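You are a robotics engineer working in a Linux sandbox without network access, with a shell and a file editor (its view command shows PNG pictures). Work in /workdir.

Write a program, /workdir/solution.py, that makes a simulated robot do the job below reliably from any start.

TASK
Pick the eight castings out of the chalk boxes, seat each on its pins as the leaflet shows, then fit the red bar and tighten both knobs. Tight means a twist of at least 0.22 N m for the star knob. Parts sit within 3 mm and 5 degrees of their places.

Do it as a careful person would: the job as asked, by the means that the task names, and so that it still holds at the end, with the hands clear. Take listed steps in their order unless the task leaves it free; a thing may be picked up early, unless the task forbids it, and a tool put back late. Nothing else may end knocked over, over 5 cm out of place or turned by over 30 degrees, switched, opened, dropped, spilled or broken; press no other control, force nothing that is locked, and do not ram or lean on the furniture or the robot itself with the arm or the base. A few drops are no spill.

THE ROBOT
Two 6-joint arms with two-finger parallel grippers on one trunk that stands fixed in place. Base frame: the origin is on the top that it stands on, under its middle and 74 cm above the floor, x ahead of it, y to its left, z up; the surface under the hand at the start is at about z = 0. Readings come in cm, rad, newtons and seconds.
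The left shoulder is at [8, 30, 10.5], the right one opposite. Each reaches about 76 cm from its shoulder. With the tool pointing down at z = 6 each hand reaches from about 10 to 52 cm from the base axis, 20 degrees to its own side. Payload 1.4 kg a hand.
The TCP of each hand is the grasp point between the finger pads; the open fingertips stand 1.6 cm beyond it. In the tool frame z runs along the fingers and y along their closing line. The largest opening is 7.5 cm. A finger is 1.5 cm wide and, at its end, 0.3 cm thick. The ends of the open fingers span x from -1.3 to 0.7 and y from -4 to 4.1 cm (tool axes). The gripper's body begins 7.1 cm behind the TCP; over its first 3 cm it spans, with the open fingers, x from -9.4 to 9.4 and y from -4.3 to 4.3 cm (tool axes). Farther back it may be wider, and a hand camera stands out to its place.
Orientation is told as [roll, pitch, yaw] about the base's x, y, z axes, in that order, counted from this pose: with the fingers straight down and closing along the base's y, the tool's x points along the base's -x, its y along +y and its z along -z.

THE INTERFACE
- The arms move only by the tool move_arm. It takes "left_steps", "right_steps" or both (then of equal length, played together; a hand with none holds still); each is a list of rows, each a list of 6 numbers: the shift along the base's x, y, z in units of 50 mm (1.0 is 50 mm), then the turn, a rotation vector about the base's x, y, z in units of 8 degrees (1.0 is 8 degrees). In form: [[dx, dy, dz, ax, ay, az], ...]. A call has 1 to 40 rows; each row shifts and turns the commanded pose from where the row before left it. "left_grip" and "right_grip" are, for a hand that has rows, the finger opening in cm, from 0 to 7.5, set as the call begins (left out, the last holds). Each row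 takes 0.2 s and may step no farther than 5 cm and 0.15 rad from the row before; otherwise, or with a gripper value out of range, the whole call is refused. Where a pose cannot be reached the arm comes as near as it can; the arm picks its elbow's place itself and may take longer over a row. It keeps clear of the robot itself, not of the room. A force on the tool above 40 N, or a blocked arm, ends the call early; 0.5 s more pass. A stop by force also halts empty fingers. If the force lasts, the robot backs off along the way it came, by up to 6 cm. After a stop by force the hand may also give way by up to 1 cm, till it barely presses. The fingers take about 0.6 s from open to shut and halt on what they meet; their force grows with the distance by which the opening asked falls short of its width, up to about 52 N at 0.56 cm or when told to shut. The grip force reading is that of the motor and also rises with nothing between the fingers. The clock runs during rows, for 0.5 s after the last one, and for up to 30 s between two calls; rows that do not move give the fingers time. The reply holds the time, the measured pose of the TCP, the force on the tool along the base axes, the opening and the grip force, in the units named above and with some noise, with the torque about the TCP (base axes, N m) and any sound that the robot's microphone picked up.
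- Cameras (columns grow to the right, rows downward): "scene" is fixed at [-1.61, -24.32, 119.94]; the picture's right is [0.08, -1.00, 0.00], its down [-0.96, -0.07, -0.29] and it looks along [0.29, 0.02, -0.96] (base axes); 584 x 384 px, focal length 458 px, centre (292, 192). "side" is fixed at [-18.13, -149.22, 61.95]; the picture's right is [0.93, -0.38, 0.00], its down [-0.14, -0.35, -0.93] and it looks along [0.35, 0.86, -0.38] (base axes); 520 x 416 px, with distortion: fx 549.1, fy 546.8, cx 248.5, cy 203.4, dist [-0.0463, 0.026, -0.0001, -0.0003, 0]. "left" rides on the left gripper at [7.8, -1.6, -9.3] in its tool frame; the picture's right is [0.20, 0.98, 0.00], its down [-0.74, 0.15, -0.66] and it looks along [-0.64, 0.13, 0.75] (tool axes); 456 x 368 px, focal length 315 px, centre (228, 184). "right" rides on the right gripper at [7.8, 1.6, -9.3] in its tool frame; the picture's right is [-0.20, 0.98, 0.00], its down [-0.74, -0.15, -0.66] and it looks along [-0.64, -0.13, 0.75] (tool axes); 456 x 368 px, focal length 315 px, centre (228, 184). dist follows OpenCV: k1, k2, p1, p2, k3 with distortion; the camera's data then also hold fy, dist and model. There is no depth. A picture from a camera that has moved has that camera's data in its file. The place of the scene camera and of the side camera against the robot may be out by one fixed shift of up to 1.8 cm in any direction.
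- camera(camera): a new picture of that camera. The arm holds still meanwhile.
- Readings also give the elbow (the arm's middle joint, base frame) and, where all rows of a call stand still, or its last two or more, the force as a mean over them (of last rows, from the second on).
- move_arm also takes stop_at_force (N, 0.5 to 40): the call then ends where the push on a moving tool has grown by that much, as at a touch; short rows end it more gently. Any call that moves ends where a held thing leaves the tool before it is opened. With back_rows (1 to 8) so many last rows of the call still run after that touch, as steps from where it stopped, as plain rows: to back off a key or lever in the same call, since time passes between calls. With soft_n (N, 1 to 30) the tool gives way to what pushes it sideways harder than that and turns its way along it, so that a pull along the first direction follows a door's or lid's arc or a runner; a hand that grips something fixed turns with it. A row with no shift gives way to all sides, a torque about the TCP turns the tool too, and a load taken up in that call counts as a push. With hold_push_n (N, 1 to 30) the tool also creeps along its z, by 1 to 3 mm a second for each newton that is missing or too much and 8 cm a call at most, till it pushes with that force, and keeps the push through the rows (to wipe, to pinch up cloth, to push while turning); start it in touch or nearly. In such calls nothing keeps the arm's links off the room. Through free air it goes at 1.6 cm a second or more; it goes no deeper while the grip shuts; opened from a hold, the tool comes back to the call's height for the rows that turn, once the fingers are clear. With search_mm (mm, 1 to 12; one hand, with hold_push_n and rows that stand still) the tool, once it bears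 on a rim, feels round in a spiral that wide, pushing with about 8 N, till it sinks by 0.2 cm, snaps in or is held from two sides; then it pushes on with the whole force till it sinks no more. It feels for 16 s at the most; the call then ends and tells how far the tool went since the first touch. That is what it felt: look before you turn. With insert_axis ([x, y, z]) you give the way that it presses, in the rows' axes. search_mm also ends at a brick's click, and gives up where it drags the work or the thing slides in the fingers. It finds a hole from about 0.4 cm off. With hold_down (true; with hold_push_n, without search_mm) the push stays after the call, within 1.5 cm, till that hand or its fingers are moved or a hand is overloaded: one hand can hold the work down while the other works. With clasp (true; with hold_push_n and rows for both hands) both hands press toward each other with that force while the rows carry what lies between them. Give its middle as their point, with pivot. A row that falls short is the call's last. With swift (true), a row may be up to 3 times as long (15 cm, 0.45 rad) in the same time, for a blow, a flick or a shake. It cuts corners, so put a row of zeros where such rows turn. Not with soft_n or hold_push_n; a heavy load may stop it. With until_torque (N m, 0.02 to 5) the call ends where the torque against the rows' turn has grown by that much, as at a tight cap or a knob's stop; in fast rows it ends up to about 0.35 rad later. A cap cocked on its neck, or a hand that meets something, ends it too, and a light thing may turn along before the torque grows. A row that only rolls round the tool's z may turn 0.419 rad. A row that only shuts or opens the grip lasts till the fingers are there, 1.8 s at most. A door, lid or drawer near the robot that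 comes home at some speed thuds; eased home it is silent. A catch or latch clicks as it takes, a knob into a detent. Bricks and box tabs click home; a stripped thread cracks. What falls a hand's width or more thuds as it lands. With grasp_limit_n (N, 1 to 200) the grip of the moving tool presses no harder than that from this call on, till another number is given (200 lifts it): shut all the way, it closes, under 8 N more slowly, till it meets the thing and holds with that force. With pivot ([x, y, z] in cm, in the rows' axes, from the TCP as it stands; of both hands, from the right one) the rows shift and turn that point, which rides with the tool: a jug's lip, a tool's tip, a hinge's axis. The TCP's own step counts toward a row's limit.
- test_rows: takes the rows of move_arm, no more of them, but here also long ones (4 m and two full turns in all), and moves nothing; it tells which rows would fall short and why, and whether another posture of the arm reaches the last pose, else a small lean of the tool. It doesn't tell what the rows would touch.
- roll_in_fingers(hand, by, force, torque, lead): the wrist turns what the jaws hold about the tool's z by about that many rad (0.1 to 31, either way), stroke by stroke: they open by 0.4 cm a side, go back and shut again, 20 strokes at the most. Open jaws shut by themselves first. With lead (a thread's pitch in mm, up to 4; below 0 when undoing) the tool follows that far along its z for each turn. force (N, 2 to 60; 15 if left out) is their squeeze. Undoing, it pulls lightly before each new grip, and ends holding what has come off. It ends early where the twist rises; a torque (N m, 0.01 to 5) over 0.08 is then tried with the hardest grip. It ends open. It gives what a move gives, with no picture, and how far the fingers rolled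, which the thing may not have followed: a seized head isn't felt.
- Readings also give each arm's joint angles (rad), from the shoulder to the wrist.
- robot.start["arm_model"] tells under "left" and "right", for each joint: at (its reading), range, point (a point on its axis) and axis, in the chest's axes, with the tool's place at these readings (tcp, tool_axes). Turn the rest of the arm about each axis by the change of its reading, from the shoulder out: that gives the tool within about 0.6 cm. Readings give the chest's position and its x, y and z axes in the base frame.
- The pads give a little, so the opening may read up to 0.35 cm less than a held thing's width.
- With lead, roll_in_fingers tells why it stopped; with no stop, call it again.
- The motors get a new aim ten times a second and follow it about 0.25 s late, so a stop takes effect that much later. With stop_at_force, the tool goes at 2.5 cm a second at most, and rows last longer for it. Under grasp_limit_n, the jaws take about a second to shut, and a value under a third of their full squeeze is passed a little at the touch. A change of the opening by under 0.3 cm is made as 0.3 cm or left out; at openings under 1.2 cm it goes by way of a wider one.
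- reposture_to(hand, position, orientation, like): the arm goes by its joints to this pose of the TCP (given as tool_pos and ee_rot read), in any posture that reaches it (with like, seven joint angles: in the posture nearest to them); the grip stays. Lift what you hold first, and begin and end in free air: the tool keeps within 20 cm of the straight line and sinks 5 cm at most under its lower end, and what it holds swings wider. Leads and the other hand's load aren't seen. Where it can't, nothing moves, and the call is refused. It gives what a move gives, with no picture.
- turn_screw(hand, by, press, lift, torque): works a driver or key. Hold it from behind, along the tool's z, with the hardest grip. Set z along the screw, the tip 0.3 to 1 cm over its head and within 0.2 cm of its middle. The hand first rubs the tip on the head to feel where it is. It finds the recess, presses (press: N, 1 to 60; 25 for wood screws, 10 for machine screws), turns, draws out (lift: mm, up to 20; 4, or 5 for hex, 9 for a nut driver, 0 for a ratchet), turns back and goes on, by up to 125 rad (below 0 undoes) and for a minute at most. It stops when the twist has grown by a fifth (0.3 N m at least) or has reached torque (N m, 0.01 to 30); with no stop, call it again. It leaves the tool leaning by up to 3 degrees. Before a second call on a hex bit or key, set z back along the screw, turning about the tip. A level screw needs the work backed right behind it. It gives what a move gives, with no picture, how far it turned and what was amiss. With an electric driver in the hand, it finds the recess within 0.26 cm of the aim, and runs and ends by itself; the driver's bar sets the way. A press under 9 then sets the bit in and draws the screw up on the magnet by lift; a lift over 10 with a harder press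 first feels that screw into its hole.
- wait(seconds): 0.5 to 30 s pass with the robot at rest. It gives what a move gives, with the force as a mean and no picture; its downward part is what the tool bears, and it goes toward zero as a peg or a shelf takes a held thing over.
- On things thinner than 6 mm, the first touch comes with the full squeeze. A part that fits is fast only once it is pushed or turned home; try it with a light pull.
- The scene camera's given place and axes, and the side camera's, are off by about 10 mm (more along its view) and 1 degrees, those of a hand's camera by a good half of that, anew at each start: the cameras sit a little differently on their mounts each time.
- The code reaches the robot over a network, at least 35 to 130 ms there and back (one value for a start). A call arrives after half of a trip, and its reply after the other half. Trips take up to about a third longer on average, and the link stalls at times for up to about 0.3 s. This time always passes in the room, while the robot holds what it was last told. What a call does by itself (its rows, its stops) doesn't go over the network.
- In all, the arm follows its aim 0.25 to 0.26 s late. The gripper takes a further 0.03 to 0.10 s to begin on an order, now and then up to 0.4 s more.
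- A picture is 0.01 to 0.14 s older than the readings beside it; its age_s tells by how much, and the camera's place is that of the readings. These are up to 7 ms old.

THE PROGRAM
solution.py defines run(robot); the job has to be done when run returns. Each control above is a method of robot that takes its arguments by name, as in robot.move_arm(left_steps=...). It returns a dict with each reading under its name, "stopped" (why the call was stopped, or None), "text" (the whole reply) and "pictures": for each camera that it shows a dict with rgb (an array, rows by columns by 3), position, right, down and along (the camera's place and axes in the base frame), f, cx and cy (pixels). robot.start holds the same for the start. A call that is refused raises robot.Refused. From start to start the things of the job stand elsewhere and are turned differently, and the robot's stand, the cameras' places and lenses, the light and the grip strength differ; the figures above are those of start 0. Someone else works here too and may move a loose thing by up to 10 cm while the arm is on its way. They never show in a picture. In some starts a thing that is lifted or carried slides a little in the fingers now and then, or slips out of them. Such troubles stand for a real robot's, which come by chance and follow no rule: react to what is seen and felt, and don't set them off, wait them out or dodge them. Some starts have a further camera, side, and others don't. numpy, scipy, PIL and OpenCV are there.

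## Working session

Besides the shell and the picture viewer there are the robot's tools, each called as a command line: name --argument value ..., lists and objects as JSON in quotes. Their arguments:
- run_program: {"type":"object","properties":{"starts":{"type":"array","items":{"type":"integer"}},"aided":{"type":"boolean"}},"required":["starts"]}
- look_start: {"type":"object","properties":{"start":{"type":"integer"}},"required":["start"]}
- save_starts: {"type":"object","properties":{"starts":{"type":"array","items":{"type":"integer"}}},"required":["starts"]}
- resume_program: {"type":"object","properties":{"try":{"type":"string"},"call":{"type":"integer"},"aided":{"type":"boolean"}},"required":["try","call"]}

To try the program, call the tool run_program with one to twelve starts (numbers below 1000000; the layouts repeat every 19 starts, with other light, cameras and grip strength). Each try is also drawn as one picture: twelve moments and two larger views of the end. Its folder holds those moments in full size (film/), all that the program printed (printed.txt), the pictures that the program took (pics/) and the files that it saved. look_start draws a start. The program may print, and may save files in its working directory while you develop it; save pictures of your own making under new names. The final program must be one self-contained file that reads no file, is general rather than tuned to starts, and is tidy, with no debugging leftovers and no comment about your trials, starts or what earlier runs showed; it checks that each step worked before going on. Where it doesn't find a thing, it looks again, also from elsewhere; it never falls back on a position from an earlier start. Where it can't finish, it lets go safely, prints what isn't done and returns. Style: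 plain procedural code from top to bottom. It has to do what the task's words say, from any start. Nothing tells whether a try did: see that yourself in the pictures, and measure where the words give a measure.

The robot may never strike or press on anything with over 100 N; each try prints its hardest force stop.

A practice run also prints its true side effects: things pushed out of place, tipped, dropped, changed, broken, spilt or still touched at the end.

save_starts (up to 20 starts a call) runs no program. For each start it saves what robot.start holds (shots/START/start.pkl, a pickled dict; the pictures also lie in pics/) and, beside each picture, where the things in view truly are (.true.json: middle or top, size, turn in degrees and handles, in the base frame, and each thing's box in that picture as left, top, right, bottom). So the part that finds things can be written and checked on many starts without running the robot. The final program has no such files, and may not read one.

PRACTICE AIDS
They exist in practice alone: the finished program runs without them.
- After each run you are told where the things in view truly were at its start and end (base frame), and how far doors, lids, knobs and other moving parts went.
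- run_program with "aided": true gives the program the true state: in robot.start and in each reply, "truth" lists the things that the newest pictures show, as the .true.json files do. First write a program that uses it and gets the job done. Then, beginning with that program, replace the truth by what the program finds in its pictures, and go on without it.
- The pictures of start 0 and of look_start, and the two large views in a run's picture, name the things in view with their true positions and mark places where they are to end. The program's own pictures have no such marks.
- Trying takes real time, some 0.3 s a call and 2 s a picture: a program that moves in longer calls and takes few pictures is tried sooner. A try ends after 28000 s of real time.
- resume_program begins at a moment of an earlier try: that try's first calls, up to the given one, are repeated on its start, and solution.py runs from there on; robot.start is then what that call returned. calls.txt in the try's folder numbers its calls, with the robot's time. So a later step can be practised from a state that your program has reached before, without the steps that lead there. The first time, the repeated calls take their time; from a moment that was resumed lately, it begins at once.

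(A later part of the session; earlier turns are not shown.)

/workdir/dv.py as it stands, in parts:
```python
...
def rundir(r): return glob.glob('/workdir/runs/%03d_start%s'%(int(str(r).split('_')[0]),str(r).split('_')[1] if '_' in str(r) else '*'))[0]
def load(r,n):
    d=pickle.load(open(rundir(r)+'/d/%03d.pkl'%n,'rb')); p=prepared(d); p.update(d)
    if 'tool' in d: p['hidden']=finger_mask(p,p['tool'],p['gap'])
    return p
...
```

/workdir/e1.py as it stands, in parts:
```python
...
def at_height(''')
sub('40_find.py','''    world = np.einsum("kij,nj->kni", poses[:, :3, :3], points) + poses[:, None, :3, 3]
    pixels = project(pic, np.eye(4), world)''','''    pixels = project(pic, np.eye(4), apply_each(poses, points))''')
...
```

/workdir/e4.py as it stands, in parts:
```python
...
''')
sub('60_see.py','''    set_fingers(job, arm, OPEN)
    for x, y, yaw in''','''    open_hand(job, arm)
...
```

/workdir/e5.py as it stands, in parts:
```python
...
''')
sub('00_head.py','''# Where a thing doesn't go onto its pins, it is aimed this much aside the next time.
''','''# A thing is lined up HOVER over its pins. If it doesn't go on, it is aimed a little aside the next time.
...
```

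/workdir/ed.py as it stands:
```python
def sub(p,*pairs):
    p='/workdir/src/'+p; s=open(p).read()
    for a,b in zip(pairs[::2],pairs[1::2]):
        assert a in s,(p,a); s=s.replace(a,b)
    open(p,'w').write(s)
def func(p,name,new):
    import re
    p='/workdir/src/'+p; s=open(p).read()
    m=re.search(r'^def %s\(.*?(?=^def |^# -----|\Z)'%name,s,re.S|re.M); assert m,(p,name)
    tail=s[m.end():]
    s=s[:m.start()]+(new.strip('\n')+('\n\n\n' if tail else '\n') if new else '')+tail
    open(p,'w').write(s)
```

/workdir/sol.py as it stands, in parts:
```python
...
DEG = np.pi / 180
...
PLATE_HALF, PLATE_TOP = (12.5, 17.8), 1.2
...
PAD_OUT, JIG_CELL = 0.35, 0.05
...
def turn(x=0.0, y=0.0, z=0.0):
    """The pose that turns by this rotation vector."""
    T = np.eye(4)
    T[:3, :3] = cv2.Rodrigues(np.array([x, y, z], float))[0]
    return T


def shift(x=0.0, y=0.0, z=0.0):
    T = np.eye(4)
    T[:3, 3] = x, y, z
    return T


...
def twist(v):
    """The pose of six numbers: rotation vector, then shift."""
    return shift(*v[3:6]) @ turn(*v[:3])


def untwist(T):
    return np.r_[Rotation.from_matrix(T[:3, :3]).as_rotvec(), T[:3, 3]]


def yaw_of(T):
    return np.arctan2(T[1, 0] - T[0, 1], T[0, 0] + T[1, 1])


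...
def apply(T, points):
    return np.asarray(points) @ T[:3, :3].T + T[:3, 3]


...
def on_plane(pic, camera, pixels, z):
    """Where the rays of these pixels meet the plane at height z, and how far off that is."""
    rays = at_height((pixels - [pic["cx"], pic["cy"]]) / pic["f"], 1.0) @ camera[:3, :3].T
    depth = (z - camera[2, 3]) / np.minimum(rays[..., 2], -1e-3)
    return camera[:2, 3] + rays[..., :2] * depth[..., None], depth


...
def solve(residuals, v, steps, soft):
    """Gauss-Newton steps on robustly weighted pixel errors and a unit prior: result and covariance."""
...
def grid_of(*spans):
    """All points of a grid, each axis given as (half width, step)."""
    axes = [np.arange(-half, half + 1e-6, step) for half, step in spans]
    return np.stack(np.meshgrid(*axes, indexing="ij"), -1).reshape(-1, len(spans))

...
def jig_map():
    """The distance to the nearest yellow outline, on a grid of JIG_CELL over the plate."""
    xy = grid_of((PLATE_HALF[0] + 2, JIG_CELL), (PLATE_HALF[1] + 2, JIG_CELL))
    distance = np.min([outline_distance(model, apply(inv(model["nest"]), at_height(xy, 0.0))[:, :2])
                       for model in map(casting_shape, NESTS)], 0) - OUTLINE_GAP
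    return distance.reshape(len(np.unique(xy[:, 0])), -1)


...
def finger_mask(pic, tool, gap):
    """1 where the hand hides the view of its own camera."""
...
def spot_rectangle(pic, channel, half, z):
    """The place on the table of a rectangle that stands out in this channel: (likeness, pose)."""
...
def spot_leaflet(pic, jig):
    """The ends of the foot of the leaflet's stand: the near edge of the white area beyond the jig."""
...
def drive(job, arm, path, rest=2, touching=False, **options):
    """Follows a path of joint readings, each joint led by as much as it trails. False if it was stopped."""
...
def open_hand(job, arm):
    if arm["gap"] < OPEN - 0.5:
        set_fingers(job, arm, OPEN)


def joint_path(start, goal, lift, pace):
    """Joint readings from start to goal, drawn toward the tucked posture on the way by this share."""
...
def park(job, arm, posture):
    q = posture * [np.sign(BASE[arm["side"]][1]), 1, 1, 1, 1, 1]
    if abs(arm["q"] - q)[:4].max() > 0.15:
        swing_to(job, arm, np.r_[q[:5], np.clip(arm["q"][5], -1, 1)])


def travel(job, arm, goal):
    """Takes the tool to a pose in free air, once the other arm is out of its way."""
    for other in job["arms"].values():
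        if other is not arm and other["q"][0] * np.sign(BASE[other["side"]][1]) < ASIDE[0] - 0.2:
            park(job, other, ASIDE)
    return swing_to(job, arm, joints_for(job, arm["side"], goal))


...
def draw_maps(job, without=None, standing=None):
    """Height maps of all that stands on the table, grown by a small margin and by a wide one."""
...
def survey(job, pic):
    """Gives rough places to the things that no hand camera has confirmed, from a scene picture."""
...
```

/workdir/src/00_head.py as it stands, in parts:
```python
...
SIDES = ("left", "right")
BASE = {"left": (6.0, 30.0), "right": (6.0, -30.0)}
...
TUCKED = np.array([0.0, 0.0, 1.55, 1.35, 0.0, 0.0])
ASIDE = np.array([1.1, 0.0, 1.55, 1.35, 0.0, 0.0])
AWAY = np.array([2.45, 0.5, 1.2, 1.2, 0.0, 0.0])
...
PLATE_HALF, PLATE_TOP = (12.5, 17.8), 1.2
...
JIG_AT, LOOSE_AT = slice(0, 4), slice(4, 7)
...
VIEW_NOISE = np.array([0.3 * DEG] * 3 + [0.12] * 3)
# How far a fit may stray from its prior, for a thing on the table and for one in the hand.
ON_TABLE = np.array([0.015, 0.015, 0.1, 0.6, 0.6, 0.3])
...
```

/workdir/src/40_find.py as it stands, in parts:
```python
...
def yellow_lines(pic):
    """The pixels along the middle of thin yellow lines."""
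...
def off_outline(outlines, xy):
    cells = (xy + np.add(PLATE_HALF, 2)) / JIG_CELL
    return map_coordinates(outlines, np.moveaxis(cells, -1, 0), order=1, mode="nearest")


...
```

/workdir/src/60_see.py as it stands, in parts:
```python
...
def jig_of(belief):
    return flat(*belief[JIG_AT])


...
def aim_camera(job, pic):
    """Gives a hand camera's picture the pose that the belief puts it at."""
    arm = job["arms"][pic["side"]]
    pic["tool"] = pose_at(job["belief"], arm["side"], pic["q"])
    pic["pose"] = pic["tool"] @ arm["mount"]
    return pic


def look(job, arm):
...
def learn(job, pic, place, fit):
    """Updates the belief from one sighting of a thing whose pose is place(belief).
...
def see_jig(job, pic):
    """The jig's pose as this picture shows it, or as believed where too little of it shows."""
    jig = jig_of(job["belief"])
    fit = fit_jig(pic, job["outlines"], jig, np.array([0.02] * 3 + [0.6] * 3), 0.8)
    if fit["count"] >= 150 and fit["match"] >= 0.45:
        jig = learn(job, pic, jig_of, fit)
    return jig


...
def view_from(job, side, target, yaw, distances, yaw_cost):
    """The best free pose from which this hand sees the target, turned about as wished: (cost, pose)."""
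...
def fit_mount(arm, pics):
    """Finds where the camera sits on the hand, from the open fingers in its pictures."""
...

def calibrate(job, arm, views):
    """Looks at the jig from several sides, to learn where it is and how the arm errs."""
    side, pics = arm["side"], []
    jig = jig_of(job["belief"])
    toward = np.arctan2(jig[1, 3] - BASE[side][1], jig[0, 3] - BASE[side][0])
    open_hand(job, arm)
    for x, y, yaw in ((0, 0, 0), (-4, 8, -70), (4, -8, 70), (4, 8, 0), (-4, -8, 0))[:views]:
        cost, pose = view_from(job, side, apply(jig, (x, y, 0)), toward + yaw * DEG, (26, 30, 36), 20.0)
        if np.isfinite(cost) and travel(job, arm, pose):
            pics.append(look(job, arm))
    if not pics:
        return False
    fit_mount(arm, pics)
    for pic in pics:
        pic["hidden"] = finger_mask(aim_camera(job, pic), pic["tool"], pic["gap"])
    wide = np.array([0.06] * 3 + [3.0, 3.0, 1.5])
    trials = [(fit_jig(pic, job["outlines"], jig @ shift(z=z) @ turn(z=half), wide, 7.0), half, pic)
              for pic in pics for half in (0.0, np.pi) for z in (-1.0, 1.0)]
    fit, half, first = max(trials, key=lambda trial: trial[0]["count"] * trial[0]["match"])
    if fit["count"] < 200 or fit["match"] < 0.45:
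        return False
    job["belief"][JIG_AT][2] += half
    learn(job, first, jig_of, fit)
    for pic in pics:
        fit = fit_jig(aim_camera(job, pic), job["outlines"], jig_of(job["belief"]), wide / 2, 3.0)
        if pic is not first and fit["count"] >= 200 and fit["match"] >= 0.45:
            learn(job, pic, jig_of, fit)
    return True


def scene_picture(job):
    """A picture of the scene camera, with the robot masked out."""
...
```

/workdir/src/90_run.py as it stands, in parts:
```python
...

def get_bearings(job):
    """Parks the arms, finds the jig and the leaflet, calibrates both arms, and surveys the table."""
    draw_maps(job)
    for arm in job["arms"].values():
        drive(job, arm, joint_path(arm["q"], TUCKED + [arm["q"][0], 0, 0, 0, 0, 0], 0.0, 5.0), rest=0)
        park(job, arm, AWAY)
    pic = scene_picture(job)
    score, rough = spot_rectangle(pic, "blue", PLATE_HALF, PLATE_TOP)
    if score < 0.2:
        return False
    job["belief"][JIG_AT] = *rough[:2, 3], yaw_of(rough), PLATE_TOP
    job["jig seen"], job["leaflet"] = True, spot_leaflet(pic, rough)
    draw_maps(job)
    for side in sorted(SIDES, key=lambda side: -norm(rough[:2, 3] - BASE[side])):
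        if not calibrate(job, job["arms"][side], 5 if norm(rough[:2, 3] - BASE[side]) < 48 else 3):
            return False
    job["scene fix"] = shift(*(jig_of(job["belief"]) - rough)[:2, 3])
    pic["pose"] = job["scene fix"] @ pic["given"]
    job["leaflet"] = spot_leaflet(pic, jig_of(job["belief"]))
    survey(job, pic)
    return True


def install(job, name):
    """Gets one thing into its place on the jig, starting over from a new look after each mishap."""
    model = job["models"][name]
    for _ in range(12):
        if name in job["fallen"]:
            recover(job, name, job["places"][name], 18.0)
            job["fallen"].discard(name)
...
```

```bash
cd /workdir; python - <<'EOF'
from ed import *
func('40_find.py','fit_jig','''
def fit_jig(pic, outlines, prior, spread):
    """The jig's pose that lays its outlines on the picture's yellow lines, and how many points agree."""
    pixels = yellow_lines(pic)
    xy, depth = on_plane(pic, inv(prior) @ pic["pose"], pixels, 0.0)
    near = (abs(xy) < np.add(PLATE_HALF, 0.8)).all(1)
    pixels, xy, scale = pixels[near], xy[near], pic["f"] / depth[near]
    if len(pixels) < 60:
        return dict(count=0, match=0.0)
    shifts = grid_of((0.8, 0.2), (0.8, 0.2))
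    score = np.exp(-(off_outline(outlines, xy[::1 + len(xy) // 400] - shifts[:, None]) / 0.25) ** 2).mean(1)

    def errors(v):
        camera = inv(prior @ twist(v * spread)) @ pic["pose"]
        return off_outline(outlines, on_plane(pic, camera, pixels, 0.0)[0]) * scale

    v = np.r_[0, 0, 0, shifts[score.argmax()], 0] / spread
    for soft in (6, 3, 1.5, 0.7):
        v, covariance = solve(errors, v, 3, soft)
    agree = abs(errors(v)) < 0.8
    return dict(pose=prior @ twist(v * spread), covariance=covariance * np.outer(spread, spread),
                count=agree.sum(), match=agree.mean())


def search_jig(pic, outlines, guesses):
    """Like fit_jig, from the best few of many guessed poses, each of which may be off sideways by 9 cm."""
    pixels, cell, margin, found = yellow_lines(pic), 5 * JIG_CELL, 36, []
    closeness = np.exp(-(outlines[::5, ::5] / 0.3) ** 2).astype(np.float32)
    for guess in guesses:
        xy = on_plane(pic, inv(guess) @ pic["pose"], pixels, 0.0)[0]
        cells = np.rint((xy + np.add(PLATE_HALF, 2)) / cell).astype(int) + margin
        counts = np.zeros(np.add(closeness.shape, 2 * margin), np.float32)
        np.add.at(counts, tuple(cells[((cells >= 0) & (cells < counts.shape)).all(1)].T), 1)
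        _, score, _, (column, row) = cv2.minMaxLoc(cv2.matchTemplate(counts, closeness, cv2.TM_CCORR))
        found.append((score, guess @ shift((row - margin) * cell, (column - margin) * cell)))
    spread = np.array([0.06] * 3 + [3.0, 3.0, 1.5])
    fits = [fit_jig(pic, outlines, pose, spread) for _, pose in sorted(found, key=lambda entry: -entry[0])[:8]]
    return max(fits, key=lambda fit: fit["count"] * fit["match"])
''')
sub('60_see.py','np.array([0.02] * 3 + [0.6] * 3), 0.8)','np.array([0.02] * 3 + [0.6] * 3))')
EOF
./build.sh x4.py; cat > t_c107.py <<'EOF'
from dv import *
import json,time,re
outl=jig_map()
rng=np.random.default_rng(0)
for r in ['14_107','12_31','14_110','14_104','14_100']:
    pics=[load(r,n) for n in (2,3,4)]
    b=pics[0]['belief']; jig=jig_of(b); print(r,b[:4])
    arm=dict(given_mount=pics[0]['mount'],mount=pics[0]['mount'])
    fit_mount(arm,pics)
    for p in pics:
        p['pose']=p['tool']@arm['mount']; p['hidden']=finger_mask(p,p['tool'],p['gap'])
        t=time.time()
        g=[jig@shift(z=z)@turn(x,y,w)@turn(z=h) for x,y,w,z in grid_of((9*DEG,3*DEG),(9*DEG,3*DEG),(7*DEG,3.5*DEG),(2,2)) for h in (0,np.pi)]
        f=search_jig(p,outl,g)
        print('  ',p['n'],f['count'],'%.2f'%f['match'],untwist(inv(jig)@f['pose'])*[57,57,57,1,1,1],len(g),'%.1f s'%(time.time()-t))
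EOF
python t_c107.py
```

```text
14_107 [33.5 26.5  0.   1.2]
   2 1559 0.86 [ 5.04  4.86 -4.88 -1.62 -0.79  1.76] 1470 3.7 s
   3 1189 0.87 [ 4.72  5.36 -4.93 -2.31 -1.03  1.14] 1470 3.2 s
   4 937 0.82 [ 3.65  4.39 -5.66 -0.37 -0.68  2.65] 1470 3.2 s
12_31 [29.  26.   0.   1.2]
   2 1228 0.84 [ 4.41  5.31 -5.06  2.97 -0.99  1.24] 1470 3.4 s
   3 1063 0.83 [ 4.38  5.69 -5.02  2.2  -1.03  0.68] 1470 3.5 s
   4 872 0.82 [ 3.41  4.53 -5.86  4.34 -0.69  2.43] 1470 3.3 s
14_110 [30.5 -5.5  0.   1.2]
   2 1710 0.94 [-1.6  -2.12  0.17  1.7  -0.72  0.99] 1470 3.5 s
   3 1735 0.96 [-1.3  -2.12  0.14  1.9  -0.32  0.93] 1470 3.5 s
   4 1263 0.87 [-2.35 -1.77  0.37  1.2  -0.96  0.97] 1470 3.5 s
14_104 [30.5 27.5  0.   1.2]
   2 1251 0.84 [ 0.43  0.62  0.78  1.52 -2.56  0.4 ] 1470 3.4 s
   3 1041 0.82 [ 0.49  0.64  1.07  1.4  -2.44  0.42] 1470 3.4 s
   4 1017 0.84 [ 1.04  0.64  0.97  1.28 -2.72  0.72] 1470 3.5 s
14_100 [28.5 21.   0.   1.2]
   2 1747 0.87 [ 2.3  -0.67 -0.75 -1.63  0.29  0.91] 1470 3.6 s
   3 1335 0.82 [ 2.8  -0.46 -0.9  -2.05  0.2   0.93] 1470 3.4 s
   4 692 0.73 [ 1.07 -0.66 -0.39 -1.39 -0.23  0.39] 1470 3.2 s
```

```bash
cd /workdir; python - <<'EOF'
from ed import *
func('60_see.py','calibrate','''
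def calibrate(job, arm, views):
    """Looks at the jig from several sides, to learn where it is and how the arm errs. False if it isn't seen."""
    side, pics, seen = arm["side"], [], False
    jig = jig_of(job["belief"])
    toward = np.arctan2(jig[1, 3] - BASE[side][1], jig[0, 3] - BASE[side][0])
    open_hand(job, arm)
    for x, y, yaw in views:
        cost, pose = view_from(job, side, apply(jig, (x, y, 0)), toward + yaw * DEG, (26, 30, 36), 20.0)
        if np.isfinite(cost) and travel(job, arm, pose):
            pics.append(look(job, arm))
    if pics:
        fit_mount(arm, pics)
    errors = [shift(z=z) @ turn(*np.multiply(angles, DEG)) @ turn(z=half)
              for *angles, z in grid_of((9, 3), (9, 3), (7, 3.5), (2, 2)) for half in (0.0, np.pi)]
    for pic in pics:
        pic["hidden"] = finger_mask(aim_camera(job, pic), pic["tool"], pic["gap"])
        jig = jig_of(job["belief"])
        fit = search_jig(pic, job["outlines"], jig @ np.array(errors))
        if fit["count"] >= 200 and fit["match"] >= 0.45:
            job["belief"][JIG_AT][2] += np.pi * (jig[:3, 0] @ fit["pose"][:3, 0] < 0)
            learn(job, pic, jig_of, fit)
            seen = True
    return seen
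''')
func('90_run.py','get_bearings','''
def get_bearings(job):
    """Parks the arms, finds the jig and the leaflet, calibrates both arms, and surveys the table."""
    draw_maps(job)
    for arm in job["arms"].values():
        drive(job, arm, joint_path(arm["q"], TUCKED + [arm["q"][0], 0, 0, 0, 0, 0], 0.0, 5.0), rest=0)
        park(job, arm, AWAY)
    for posture in (AWAY, ASIDE, AWAY):
        for arm in job["arms"].values():
            park(job, arm, posture)
        pic = scene_picture(job)
        score, rough = spot_rectangle(pic, "blue", PLATE_HALF, PLATE_TOP)
        if score >= 0.2:
            break
    else:
        return False
    job["belief"][JIG_AT] = *rough[:2, 3], yaw_of(rough), PLATE_TOP
    job["jig seen"], job["leaflet"] = True, spot_leaflet(pic, rough)
    draw_maps(job)
    for side in sorted(SIDES, key=lambda side: -norm(rough[:2, 3] - BASE[side])):
        views = JIG_VIEWS if norm(rough[:2, 3] - BASE[side]) < 48 else JIG_VIEWS[:3]
        if not calibrate(job, job["arms"][side], views) and not calibrate(job, job["arms"][side], JIG_VIEWS[::-1]):
            return False
    job["scene fix"] = shift(*(jig_of(job["belief"]) - rough)[:2, 3])
    pic["pose"] = job["scene fix"] @ pic["given"]
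    job["leaflet"] = spot_leaflet(pic, jig_of(job["belief"]))
    survey(job, pic)
    return True
''')
sub('00_head.py','# How far a fit may stray','''# The views that calibrate an arm: x and y on the jig, and the hand's turn in degrees.
JIG_VIEWS = [(0, 0, 0), (-4, 8, -70), (4, -8, 70), (4, 8, 0), (-4, -8, 0)]
# How far a fit may stray''')
EOF
for s in 100 111; do echo == $s; grep -n "CHECKPOINT\|tighten\|start_thread\|draw_tight" runs/014_start$s/log.txt | cut -c1-120 | tail -14; done; cat pl.py
```

```text
== 100
168:  66  152.7 CHECKPOINT install drop link
368: 155  343.6 CHECKPOINT install far caliper bracket
431: 176  376.3 CHECKPOINT install near caliper bracket
540: 216  440.4 CHECKPOINT install wishbone
641: 260  524.5 CHECKPOINT install near steering arm
738: 302  607.4 CHECKPOINT install near hub carrier
795: 325  652.7 CHECKPOINT install red bar
887: 363  715.0 CHECKPOINT install left knob
967: 400  819.5   start_thread  left <26.94 35.63 6.11 yaw 14.7 tilt 0.0>
974: 404  832.0 tighten  left
983: 410  841.3 CHECKPOINT install right knob
1045: 435  881.5   start_thread  right <26.80 3.85 6.08 yaw 59.5 tilt 0.0>
1052: 439  893.3 tighten  right
1106: 491 1090.8   draw_tight  right [26.85  4.08  4.55]
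== 111
716: 320  743.3 CHECKPOINT install far caliper bracket
834: 365  826.5 CHECKPOINT install near caliper bracket
942: 406  900.4 CHECKPOINT install wishbone
1048: 448  976.4 CHECKPOINT install near steering arm
1107: 472 1018.3 CHECKPOINT install near hub carrier
1249: 543 1174.6 CHECKPOINT install red bar
1333: 576 1224.2 CHECKPOINT install left knob
1423: 616 1319.4   start_thread  left <25.94 36.18 5.96 yaw -103.7 tilt 0.0>
1430: 620 1330.7 tighten  left
1484: 672 1531.8   draw_tight  left [25.97 36.51  4.53]
1506: 691 1560.5   draw_tight  left [25.97 36.51  4.53]
1522: 699 1570.4 CHECKPOINT install right knob
1574: 724 1618.9   start_thread  right <26.68 4.66 6.09 yaw -103.6 tilt 0.0>
1581: 728 1628.8 tighten  right
import sys,re,glob
# pl.py RUN START [from_call [to_call [skip,words]]] : compact log (at most 70 lines)
d=glob.glob('/workdir/runs/%03d_start%s'%(int(sys.argv[1]),sys.argv[2]))[0]
a=int(sys.argv[3]) if len(sys.argv)>3 else 0; b=int(sys.argv[4]) if len(sys.argv)>4 else 10**9
skip=sys.argv[5].split(',') if len(sys.argv)>5 else []; n=0
for l in open(d+'/log.txt'):
    m=re.match(r'\s*(\d+) +\d+\.\d ',l)
    if not m or not a<=int(m[1])<=b or any(s in l for s in skip): continue
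    print(re.sub(r' +',' ',l.strip())[:200]); n+=1
    if n>=70: print('...'); break
```

```bash
cd /workdir; python pl.py 14 100 400 410; echo; python pl.py 14 111 724 760; echo; python pl.py 14 111 666 700 | cut -c1-170
```

```text
400 819.5 look #117 <27.20 35.77 9.29 yaw 17.0 tilt 16.5>
400 819.5 match left knob 0.97 seen 0.59 d [-0.11 0.3 -0. ] [-0.02 -0.01 0.02]
400 819.5 hold True [0.09 0.31 0.03] [ 0.01 -0. -0.02] TRUE [27.0, 35.8, 7.3] y-165 t2 [38.0, -19.4, 1.4] y-25 t0
400 819.5 jig n 267 0.97 [ 0.78 0.1 -0.09] [-0.22 0.11 -0.22]
400 819.5 match red bar 1.00 seen 0.19 d [-0.03 -0.19 0.08] [-0.09 0.01 0.09]
400 819.5 => <26.94 35.63 6.11 yaw 14.7 tilt 0.0>
400 819.5 start_thread left <26.94 35.63 6.11 yaw 14.7 tilt 0.0>
401 821.8 drive l 4 err [-0.02 0.01 0.44] dq [ 0.1 -0.34 -0.65 0.89 -0.04 0.11] F [3.7, -1.0, 8.7] Mz -0.04 gap 3.34
402 828.7 drive l 28 err [0.28 0.31 0.45] dq [ 0.27 0.01 -0.61 0.01 1.02 -0.11] F [1.2, -1.6, 1.6] Mz 0.07 gap 3.34
403 830.5 drive l 3 err [-0.08 -0. -0.83] dq [ 0.45 0.28 1.51 -1.57 -0.6 -0.71] F [2.1, 3.7, -13.7] Mz 0.06 gap 3.34
404 832.0 drive l 1 err [ 0.06 -0.04 0.04] dq [ 0.06 0.27 -0.33 0.21 -0.19 -0.13] F [-0.1, 1.4, 3.1] Mz -0.05 gap 3.34
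404 832.0 => True
404 832.0 => True
404 832.0 tighten left
405 833.0 fingers 5.8 gap 5.85 force 0.0
406 834.8 drive l 1 err [-0.86 0.33 0.04] dq [ 0.14 0.05 -0.16 0.53 0.07 9.78] F [-2.0, -1.7, -1.5] Mz 0.03 gap 5.85
407 836.3 drive l 1 err [-0.13 -0.06 -0.01] dq [ 0. 0.07 -0.09 0.36 -0.19 0.28] F [-2.3, -0.2, -1.0] Mz -0.02 gap 5.85
408 837.8 fingers 0.0 gap 3.57 force 55.7
408 837.8 => False
408 837.8 let_go left 5.77
409 838.9 fingers 5.8 gap 5.78 force 0.1
410 841.3 drive l 6 err [-0.11 -0.13 0.06] dq [-0.32 -0.14 -0.05 0.35 -0.01 0.15] F [-0.4, 1.0, -1.9] Mz 0.01 gap 5.78
410 841.3 CHECKPOINT install right knob
410 841.3 find right knob
410 841.3 plan right knob <38.80 -20.80 0.00 yaw 0.0 tilt 0.0> {side=right grip=3 spot=None turn=1.05} lean 0 cost 0.1

724 1618.9 look #186 <26.48 4.50 8.65 yaw 17.2 tilt 0.9>
724 1618.9 match right knob 0.95 seen 0.46 d [-0.13 -0.09 -0.03] [ 0. -0. -0.01]
724 1618.9 hold True [0.01 0.16 0.03] [-0.01 -0. 0.01] TRUE [27.0, 35.8, 6.0] y100 t0 [27.1, 4.3, 7.2] y15 t1
724 1618.9 jig n 362 0.93 [-0.25 0.35 0.32] [-0.05 -0.04 0.11]
724 1618.9 match red bar 0.98 seen 0.24 d [-0.07 0.15 -0.3 ] [0.06 0.03 0.04]
724 1618.9 => <26.68 4.66 6.09 yaw -103.6 tilt 0.0>
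724 1618.9 start_thread right <26.68 4.66 6.09 yaw -103.6 tilt 0.0>
725 1621.2 drive r 4 err [-0.06 -0.01 0.47] dq [ 0.08 -0.39 -0.47 0.63 -0.12 -0.4 ] F [4.4, 6.7, 4.6] Mz 0.04 gap 3.34
726 1625.6 drive r 16 err [0.15 0.26 0.45] dq [ 0.29 -0.84 0.23 -0.95 -0.61 0.11] F [4.0, 2.2, 3.4] Mz 0.08 gap 3.35
727 1627.4 drive r 3 err [-0.04 -0.09 -0.83] dq [ 0.03 0.05 1.8 -1.62 -0.11 -0.55] F [-1.3, -1.7, -10.2] Mz 0.09 gap 3.35
728 1628.8 drive r 1 err [-0. 0.08 -0.01] dq [ 0.13 0.15 -0.21 0.1 -0.11 -0.36] F [-1.8, -4.2, -2.6] Mz -0.13 gap 3.35
728 1628.8 => True
728 1628.8 => True
728 1628.8 tighten right
729 1629.8 fingers 5.8 gap 5.76 force 0.2
730 1636.5 drive r 25 err [-0.1 0.19 -0.42] dq [ 0.07 1.69 -1.78 1.26 0.4 -0.02] F [2.6, 5.9, 0.7] Mz -0.05 gap 5.76
731 1637.9 drive r 1 err [ 0.38 -0.04 -0.31] dq [-0.28 1.59 -1.73 1.2 -0.55 0.13] F [1.8, 4.1, -0.1] Mz -0.05 gap 5.76
732 1639.4 fingers 0.0 gap 3.35 force 51.6
733 1646.0 drive r 25 err [ 0.15 -0.56 -0.37] dq [ 0.03 -1.22 2.43 -1.72 -1.66 0.3 ] F [4.1, 2.1, 1.1] Mz 0.1 gap 3.35
734 1647.5 TEXT right hand out of reach, approached as far as the arm can: row 1 (row 1: the arm can't take that pose from this posture; short by 0.0 cm and 0.052 rad)
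734 1647.5 fingers 5.8 gap 5.76 force 0.0
735 1651.5 TEXT right hand out of reach, approached as far as the arm can: row 17 (row 17: joint 4 at its end (1 is at the shoulder); short by 0.2 cm and 0.07 rad)
735 1651.5 drive r 25 err [-0.68 0.92 1.43] dq [ -5.25 7.81 -16.57 8.27 0.34 -70.81] F [-2.3, -5.1, -1.4] Mz -0.01 gap 5.76
736 1652.3 reposture_to
738 1654.7 drive r 2 err [-0.44 0.32 1.47] dq [ 0.7 -2.27 0.19 -0.1 -0.04 -0.81] F [1.2, 6.6, 5.5] Mz -0.02 gap 5.74
739 1656.2 fingers 0.0 gap 0.0 force 40.2
739 1656.2 => False
739 1656.2 let_go right 2.20
740 1657.7 fingers 2.2 gap 2.2 force 0.1
741 1660.1 drive r 6 err [2.04 3.08 0.08] dq [-0.12 0.08 -0.88 -8.11 -0.03 0.26] F [-3.8, -6.3, -4.1] Mz -0.05 gap 2.2
742 1665.5 drive r 21 err [-0.52 0.15 -0.06] dq [ 0.1 -0.06 0.12 0.79 -1.5 -0.08] F [2.1, -1.9, 1.5] Mz -0.03 gap 2.2
742 1665.5 END real 2488 cpu 155

666 1499.7 fingers 0.0 gap 3.35 force 52.3
668 1513.5 drive l 59 err [-0.08 -0.24 0.2 ] dq [ 0.16 0.43 -0.97 1.52 -0.89 -1.17] F [2.7, -3.3, 2.1] Mz 0.07 gap 3.35
669 1515.0 fingers 5.8 gap 5.75 force 0.1
670 1521.4 drive l 25 err [-0.02 -0.04 0.21] dq [-0.29 0.15 -0.62 0.72 0.19 -0.45] F [2.8, -0.1, 1.3] Mz 0.01 gap 5.75
671 1522.9 fingers 0.0 gap 3.35 force 51.6
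672 1531.8 STOPPED stopped in row 31 (left hand): the torque grew by the amount asked; the commanded pose is now the measured one
672 1531.8 TEXT stopped in row 31 (left hand): the torque grew by the amount asked; the commanded pose is now the measured one
672 1531.8 drive l 60 err [ 0.21 -0.27 0.21] dq [ 7.14 13.74 -11.87 -1.89 -0.74 88.91] F [0.0, 0.6, 2.3] Mz 0.07 gap 3.35
672 1531.8 draw_tight left [25.97 36.51 4.53]
673 1533.2 drive l 1 err [ 0.18 -0.11 0.11] dq [ 0.22 -0.06 -0.3 -0.09 -0.44 1.39] F [4.1, -3.3, 9.8] Mz 0.19 gap 3.35
674 1534.6 drive l 1 err [ 0.22 -0.25 0.1 ] dq [ 0.01 0.13 -0.44 -0.02 -0.41 2.47] F [0.9, -2.2, 9.1] Mz 0.28 gap 3.35
675 1536.0 drive l 1 err [ 0.22 -0.26 0.14] dq [ 0.2 -0.47 -0.09 -0.41 -0.65 2.59] F [5.2, -1.5, 6.6] Mz 0.37 gap 3.35
676 1537.5 drive l 1 err [ 0.12 -0.29 0.11] dq [ 0.2 -0.24 -0.16 -0.13 -0.65 2.82] F [0.9, -0.6, 9.3] Mz 0.46 gap 3.35
677 1538.9 drive l 1 err [ 0.12 -0.3 0.12] dq [ 0.17 -0.24 -0.18 -0.12 -0.58 3.03] F [0.7, -0.6, 8.4] Mz 0.44 gap 3.35
678 1540.3 drive l 1 err [ 0.12 -0.3 0.13] dq [ 0.16 -0.18 -0.25 -0.08 -0.49 3.46] F [2.8, -1.1, 9.2] Mz 0.51 gap 3.35
679 1541.7 drive l 1 err [ 0.14 -0.3 0.11] dq [ 0.18 0.03 -0.38 -0.03 -0.48 3.62] F [2.7, -2.7, 8.7] Mz 0.45 gap 3.35
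680 1543.1 drive l 1 err [ 0.11 -0.33 0.16] dq [ 0.28 -0.68 0.04 -0.37 -0.74 3.37] F [5.1, -1.7, 6.0] Mz 0.52 gap 3.35
681 1544.5 drive l 1 err [ 0.08 -0.33 0.12] dq [ 0.34 -0.56 0.03 -0.36 -0.73 3.78] F [1.9, -1.1, 5.9] Mz 0.52 gap 3.35
682 1545.9 drive l 1 err [ 0.08 -0.32 0.11] dq [ 0.43 -0.42 -0.06 -0.32 -0.74 4.1 ] F [-0.4, -1.9, 6.2] Mz 0.56 gap 3.35
683 1547.4 drive l 1 err [ 0.08 -0.32 0.11] dq [ 0.39 -0.29 -0.17 -0.21 -0.74 4.03] F [-1.1, -3.9, 7.5] Mz 0.58 gap 3.35
684 1548.8 drive l 1 err [ 0.1 -0.32 0.13] dq [ 0.32 -0.16 -0.3 -0.14 -0.62 4.16] F [1.3, -2.7, 8.0] Mz 0.61 gap 3.35
684 1548.8 => False
685 1549.8 fingers 5.8 gap 5.75 force 0.1
686 1554.4 drive l 17 err [-0.47 -0.03 -0.31] dq [ 0.69 -0.23 1. -0.08 -0.13 -0.06] F [3.4, 0.8, 1.7] Mz -0.02 gap 5.75
687 1555.2 reposture_to
689 1557.5 drive l 1 err [-0.42 -0.07 -0.36] dq [ 0.27 -0.03 0.9 -0.13 0.16 -0.16] F [-2.1, -0.4, -0.7] Mz -0.07 gap 5.75
690 1559.0 fingers 0.0 gap 3.48 force 52.1
691 1560.5 STOPPED stopped in row 5 (left hand): the torque grew by the amount asked; the commanded pose is now the measured one
691 1560.5 TEXT stopped in row 5 (left hand): the torque grew by the amount asked; the commanded pose is now the measured one
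691 1560.5 drive l 66 err [-0.02 -0.01 -0.27] dq [ 23.57 7.39 -5. -1.68 -0.93 170.87] F [0.4, -0.6, 0.9] Mz 0.0 gap 3.46
691 1560.5 draw_tight left [25.97 36.51 4.53]
692 1561.9 drive l 1 err [-0.09 -0.04 -0.25] dq [ 0.1 0.17 0.49 -0.18 0.03 1.16] F [-0.4, 0.0, -7.8] Mz 0.27 gap 3.46
693 1563.3 drive l 1 err [-0.08 -0.02 -0.34] dq [ 0.25 0.04 0.81 -0.37 0.02 2.34] F [-2.2, -0.7, -6.3] Mz 0.43 gap 3.46
694 1564.7 drive l 1 err [-0.09 -0.03 -0.34] dq [ 0.33 -0.11 0.93 -0.29 0.04 3.36] F [-2.7, -1.5, 0.3] Mz 0.56 gap 3.46
695 1566.2 drive l 1 err [-0.07 -0.02 -0.35] dq [ 0.43 -0.22 1.05 -0.34 -0. 4.07] F [-3.2, -0.9, -0.6] Mz 0.65 gap 3.46
695 1566.2 => True
695 1566.2 => True
695 1566.2 let_go left 5.66
696 1567.2 fingers 5.7 gap 5.67 force 0.0
697 1569.4 drive l 5 err [-0.07 -0.02 0.13] dq [ 0.24 -0.56 0.16 0.08 -0.19 0.34] F [0.4, -0.2, -1.8] Mz -0.01 gap 5.67
697 1569.4 check_off left left knob
698 1570.4 fingers 7.5 gap 7.47 force 0.2
699 1570.4 look #180 <25.95 36.47 11.19 yaw 95.7 tilt 0.1>
699 1570.4 match left knob 0.91 seen 1.00 d [ 0.03 0.13 -19.85] [ 0.18 -0.22 0.2 ]
699 1570.4 TRUE [27.0, 35.8, 6.0] y100 t0 [42.3, -11.2, 1.4] y101 t0
699 1570.4 => True
699 1570.4 CHECKPOINT install right knob
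699 1570.4 find right knob
699 1570.4 plan right knob <41.80 -10.80 0.00 yaw 0.0 tilt 0.0> {side=right grip=203 spot=None turn=1.31} lean 0 cost 0.1
700 1574.0 drive l 9 err [-0.12 0.09 -0.16] dq [ 0.37 0.05 0.32 -0.27 -0.15 -0.12] F [-0.1, -3.2, -2.6] Mz 0.0 gap 7.47
```

```bash
cd /workdir; cat > t_k.py <<'EOF'
from dv import *
mv=pickle.load(open(rundir('14_111')+'/d/moves.pkl','rb'))
for s,q0,path,q,cmd,t in mv[-11:]:
    print(s,len(path),'q0',q0,'goal',path[-1],'q',q,'cmd',cmd, 'minq2 %.2f'%path[:,2].min())
st=pickle.load(open('shots/16/start.pkl','rb'))
for j in st['arm_model']['right']['joints'] if 'joints' in st['arm_model']['right'] else st['arm_model']['right']: print(j if not isinstance(j,dict) else (j['at'],j['range']))
EOF
python t_k.py | cut -c1-250; sed -n '724,742p' runs/014_start111/calls.txt | cut -c1-200; cat src/30_models.py | sed -n 1,143p
```

```text
right 4 q0 [ 0.94  0.64  1.11  1.39  0.04 -0.63] goal [ 0.94  0.64  1.15  1.36  0.03 -0.63] q [ 0.94  0.63  1.14  1.37  0.03 -0.64] cmd [ 0.95  0.61  1.16  1.35  0.   -0.66] minq2 1.12
right 16 q0 [ 0.94  0.63  1.14  1.37  0.03 -0.64] goal [ 0.91  0.43  1.47  1.25  0.01 -1.92] q [ 0.92  0.42  1.48  1.23  0.   -1.92] cmd [ 0.93  0.4   1.48  1.24 -0.02 -1.94] minq2 1.17
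right 3 q0 [ 0.92  0.42  1.48  1.23  0.   -1.92] goal [ 0.92  0.42  1.45  1.27  0.   -1.92] q [ 0.92  0.42  1.48  1.24  0.   -1.93] cmd [ 0.93  0.39  1.41  1.31 -0.02 -1.94] minq2 1.45
right 1 q0 [ 0.92  0.42  1.48  1.24  0.   -1.93] goal [ 0.92  0.42  1.48  1.23  0.   -1.92] q [ 0.92  0.42  1.47  1.24  0.   -1.92] cmd [ 0.93  0.44  1.41  1.23 -0.02 -1.91] minq2 1.48
right 25 q0 [ 0.92  0.42  1.46  1.2  -0.   -1.92] goal [1.1  0.63 1.16 1.38 0.03 1.04] q [1.1  0.66 1.13 1.4  0.03 1.04] cmd [1.11 0.6  1.16 1.37 0.04 1.05] minq2 0.96
right 1 q0 [1.1  0.66 1.13 1.4  0.03 1.04] goal [1.1  0.63 1.16 1.38 0.03 1.04] q [1.09 0.66 1.13 1.4  0.02 1.05] cmd [ 1.09  0.6   1.16  1.37 -0.    1.05] minq2 1.16
right 25 q0 [1.09 0.66 1.13 1.41 0.03 1.05] goal [ 0.9   0.46  1.42  1.28  0.03 -1.9 ] q [ 0.9   0.44  1.47  1.25 -0.   -1.9 ] cmd [ 0.92  0.42  1.45  1.26 -0.   -1.92] minq2 0.96
right 25 q0 [ 0.9   0.44  1.47  1.25 -0.   -1.9 ] goal [1.1  0.63 1.16 1.37 0.03 1.05] q [ 1.    0.76  0.87  1.52  0.03 -0.19] cmd [ 1.    0.76  0.87  1.52  0.03 -0.19] minq2 0.97
right 2 q0 [ 1.    0.76  0.88  1.51  0.03 -0.18] goal [ 0.98  0.74  0.97  1.45  0.03 -0.16] q [ 1.    0.7   0.98  1.45  0.03 -0.18] cmd [ 0.98  0.69  0.99  1.43  0.01 -0.15] minq2 0.93
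right 6 q0 [ 0.99  0.7   0.98  1.44  0.02 -0.17] goal [ 0.99  0.75  0.72  1.65  0.02 -0.17] q [ 0.99  0.75  0.71  1.51  0.02 -0.16] cmd [ 0.98  0.77  0.69  1.52  0.01 -0.15] minq2 0.72
right 21 q0 [ 0.99  0.75  0.71  1.51  0.02 -0.16] goal [-1.1   0.    1.55  1.35  0.   -0.16] q [-1.1  -0.    1.55  1.36 -0.03 -0.16] cmd [-1.11 -0.02  1.57  1.34 -0.02 -0.15] minq2 0.73
at
range
point
axis
slides
tcp
tool_axes
724 1619.0 s camera
725 1621.2 s move_arm
726 1625.6 s move_arm
727 1627.4 s move_arm
728 1628.8 s move_arm
729 1629.8 s move_arm
730 1636.5 s move_arm
731 1637.9 s move_arm
732 1639.4 s move_arm
733 1646.0 s move_arm
734 1647.5 s move_arm
735 1651.5 s move_arm
736 1652.3 s reposture_to
737 1653.1 s move_arm
738 1654.7 s move_arm
739 1656.2 s move_arm
740 1657.7 s move_arm
741 1660.1 s move_arm
742 1665.5 s move_arm

# ---------------------------------------------------------------- models of the things

def casting_shape(name):
    """Bosses, webs and nest of a casting, about the middle of its underside."""
    shape, hand, row, y = NESTS[name]
    bosses = np.array(SHAPES[shape]["bosses"], float) * [1, hand, 1, 1]
    middle = bosses[:, :2].mean(0)
    bosses[:, :2] -= middle
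    grips = [(x - middle[0], hand * y - middle[1], hand * angle * DEG + half, width, cost)
             for x, y, angles, width, cost in GRIPS[shape] for angle in angles for half in (0, np.pi)]
    return dict(SHAPES[shape], name=name, bosses=bosses, grips=grips,
                nest=flat(row * ROW_X, y, np.pi * (row < 0), PAD_TOP) @ shift(*middle))


def prism(circles, foot, top, step=0.2):
    """The convex solid round these circles (x, y, radius): outline points, their normals, and its two heights."""
    circles, ring = np.array(circles, float), spokes(72)[np.arange(73) % 72]
    outer = circles[(ring @ circles[:, :2].T + circles[:, 2]).argmax(1)]
    line = outer[:, :2] + outer[:, 2:] * ring
    length = np.r_[0, np.cumsum(norm(np.diff(line, axis=0), axis=1))]
    stops = np.linspace(0, length[-1], int(length[-1] / step), endpoint=False)
    columns = np.stack([np.interp(stops, length, column) for column in np.c_[line, ring].T], 1)
    return columns[:, :2], columns[:, 2:], foot, top


def solid(prisms):
    """A thing made of these prisms, with points all over it and its outermost points."""
    points = []
    for xy, normals, foot, top in prisms:
        inner = grid_of(*[(half, MAP_CELL / 2) for half in np.ptp(xy, axis=0) / 2]) + (xy.max(0) + xy.min(0)) / 2
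        inner = inner[(inner @ normals.T <= (xy * normals).sum(1)).all(1)]
        points += [at_height(inner, foot), at_height(inner, top)]
        points += [at_height(xy, z) for z in np.linspace(foot, top, int((top - foot) / 0.2) + 2)]
    points = np.concatenate(points)
    ways = grid_of(*[(1, 0.25)] * 3)
    corners = [np.concatenate([at_height(xy[(spokes(24) @ xy.T).argmax(1)], z) for z in heights])
               for xy, _, *heights in prisms]
    return dict(prisms=prisms, relief=points, corners=np.array(corners), spread=points.var(0),
                hull=points[np.unique((ways @ points.T).argmax(1))])


def casting_model(name):
    model = casting_shape(name)
    bosses, ring = model["bosses"], spokes(RING_POINTS)
    rims = [level_edges(np.r_[b[:2] + ring * (b[3] + RIM_IN), b[:2] + ring * (b[2] - RIM_OUT)],
                        CASTING_HEIGHT - RIM_Z, np.r_[ring, -ring]) for b in bosses]
    prisms = [prism([b[:3]], 0.0, CASTING_HEIGHT) for b in bosses]
    for i, j, half_i, half_j in model["webs"]:
        prisms += [prism([(*bosses[i, :2], half_i), (*bosses[j, :2], half_j)], 0.0, WEB_HEIGHT),
                   prism([(*bosses[i, :2], WEB_RIB[0]), (*bosses[j, :2], WEB_RIB[0])], WEB_HEIGHT, WEB_RIB[1])]
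    return dict(model, kind="casting", channel="shade", rims=np.concatenate(rims), weight=0.15, turns=1,
                marks=at_height(bosses[model["pinned"], :2], 0.0), entry=PIN_TOP - PAD_TOP,
                lines=[(x, y, 0.7, yaw, width) for x, y, yaw, width, _ in model["grips"]],
                **solid(prisms), **grip_table(model["grips"], 0.35))


def bar_model():
    corners = grid_of((1, 2), (1, 2))
    prisms = [prism(at_height(corners * np.subtract(BAR_HALF, 0.6), 0.6), 0.0, BAR_THICK),
              prism(at_height(corners * np.subtract(RIB_HALF, 0.1), 0.1), BAR_THICK, RIB_TOP, 0.3)]
    grips = [(0.0, 0.0, yaw, 2 * RIB_HALF[1], 0.0) for yaw in (0, np.pi)]
    return dict(name="red bar", kind="bar", channel="red", polarity=-1, weight=1.0, turns=2, nest=flat(0, 0, np.pi / 2, POST_TOP),
                marks=np.array([(-STUD_Y, 0, 0), (STUD_Y, 0, 0)]), entry=STUD_TOP - POST_TOP,
                lines=[(0, 0, z, yaw, 2 * half[1]) for z, half in ((1.8, RIB_HALF), (0.4, BAR_HALF)) for yaw in (0, np.pi)],
                **solid(prisms), **grip_table(grips, BAR_THICK + 0.4))


def knob_model(name, way):
    star = [(0, 0, STAR_CORE)] + [(*LOBE_OUT * lobe, LOBE_RADIUS) for lobe in spokes(6)]
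    prisms = [prism([circle], STAR_FOOT + 0.05, KNOB_HEIGHT - 0.05, 0.14) for circle in star]
    prisms.append(prism([(0, 0, KNOB_HUB)], 0.1, STAR_FOOT))
    width = 2 * (LOBE_OUT * np.sin(60 * DEG) + LOBE_RADIUS)
    grips = [(0.0, 0.0, k * 15 * DEG, *((3.8, ROUGH_GRIP) if k % 4 else (width, 0.0))) for k in range(24)]
    return dict(name=name, kind="knob", channel="shade", polarity=1, weight=0.0, turns=24, marks=np.zeros((1, 3)),
                nest=flat(0, way * STUD_Y, 0, POST_TOP + BAR_THICK), entry=STUD_TOP - POST_TOP - BAR_THICK,
                lines=[(0, 0, z, yaw, across) for _, _, yaw, _, _ in grips for z, across in ((2.1, 3.65), (0.7, 2 * KNOB_HUB))],
                **solid(prisms), **grip_table(grips, 1.0))


def grip_table(grips, floor):
    """Each grip at each lean, as the tool's pose on the thing, with the fingertips at height floor."""
    table = []
    for x, y, yaw, width, cost in grips:
        for lean in LEANS:
            pose = flat(x, y, yaw) @ turn(y=-lean) @ DOWN @ shift(0.25 * np.sin(3 * lean), 0, -0.85)
            lowest = apply(pose, [(-0.55, 0, TIP), (0.6, 0, TIP)])[:, 2].min()
            table.append((shift(z=floor - lowest) @ pose, width, lean, cost >= ROUGH_GRIP,
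                          cost + ((lean - 6 * DEG) / 0.35) ** 2))
    columns = dict(zip(("grips", "widths", "leans", "rough", "costs"), map(np.array, zip(*table))))
    return dict(columns, setbacks={side: np.zeros(len(table)) for side in SIDES})


def cover(pic, model, T):
    """1 where a thing at this pose would show in the picture."""
    mask = np.zeros(pic["shade"].shape, np.uint8)
    corners = apply(inv(pic["pose"]) @ T, model["corners"])
    pixels = (corners[..., :2] / np.maximum(corners[..., 2:], 0.1) * pic["f"] + [pic["cx"], pic["cy"]]) * 8 - 4
    for outline, ahead in zip(pixels.astype(np.int32), corners[..., 2] > 1.5):
        if ahead.any():
            cv2.fillConvexPoly(mask, cv2.convexHull(outline[ahead]), 1, shift=3)
    return mask


def silhouette(model, pic, T):
    """The edge model of the outline that a thing at this pose shows to the camera, as if darker than all behind it."""
    eye, edges = apply(inv(T), pic["pose"][:3, 3]), []
    for xy, normals, foot, top in model["prisms"]:
        facing = ((eye[:2] - xy) * normals).sum(1) > 0
        for z, shown in ((top, eye[2] > top), (foot, eye[2] < foot)):
            rim = level_edges(xy, z, normals)
            rim[:, 2, 2] += 0.02 if z == top else -0.02
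            edges.append(rim[facing != shown])
        heights = np.arange(foot + 0.1, top, 0.2)
        for k in np.flatnonzero(facing != np.roll(facing, 1)):
            points = at_height(np.tile(xy[k], (len(heights), 1)), heights)
            edges.append(edge_points(points, np.array([0, 0, 1.0]), at_height(normals[k], 0.0)))
    edges = np.concatenate(edges)
    uv, normal = edge_pixels(pic, T, edges)
    covered = sample(cover(pic, model, T).astype(np.float32), (uv + 2.5 * normal)[None])[0]
    return edges[(covered < 0.3) | ~in_sight(pic, uv)]


def edges_of(model, pic, T):
    """A casting's bright rims; of the bar or a knob, the outline that it shows to this camera."""
    if "rims" in model:
        return model["rims"]
    edges = silhouette(model, pic, T)
    edges[:, 2] = edges[:, 0] + model["polarity"] * (edges[:, 2] - edges[:, 0])
    return edges


def outline_distance(model, xy):
    """How far points lie outside a casting's outline, seen from above."""
    bosses = model["bosses"]
    distance = (norm(xy[:, None] - bosses[:, :2], axis=2) - bosses[:, 2]).min(1)
    for i, j, half_i, half_j in model["webs"]:
        start, span = bosses[i, :2], bosses[j, :2] - bosses[i, :2]
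        t = np.clip((xy - start) @ span / (span @ span), 0, 1)
        distance = np.minimum(distance, norm(xy - start - t[:, None] * span, axis=1) - half_i - t * (half_j - half_i))
    return distance
```

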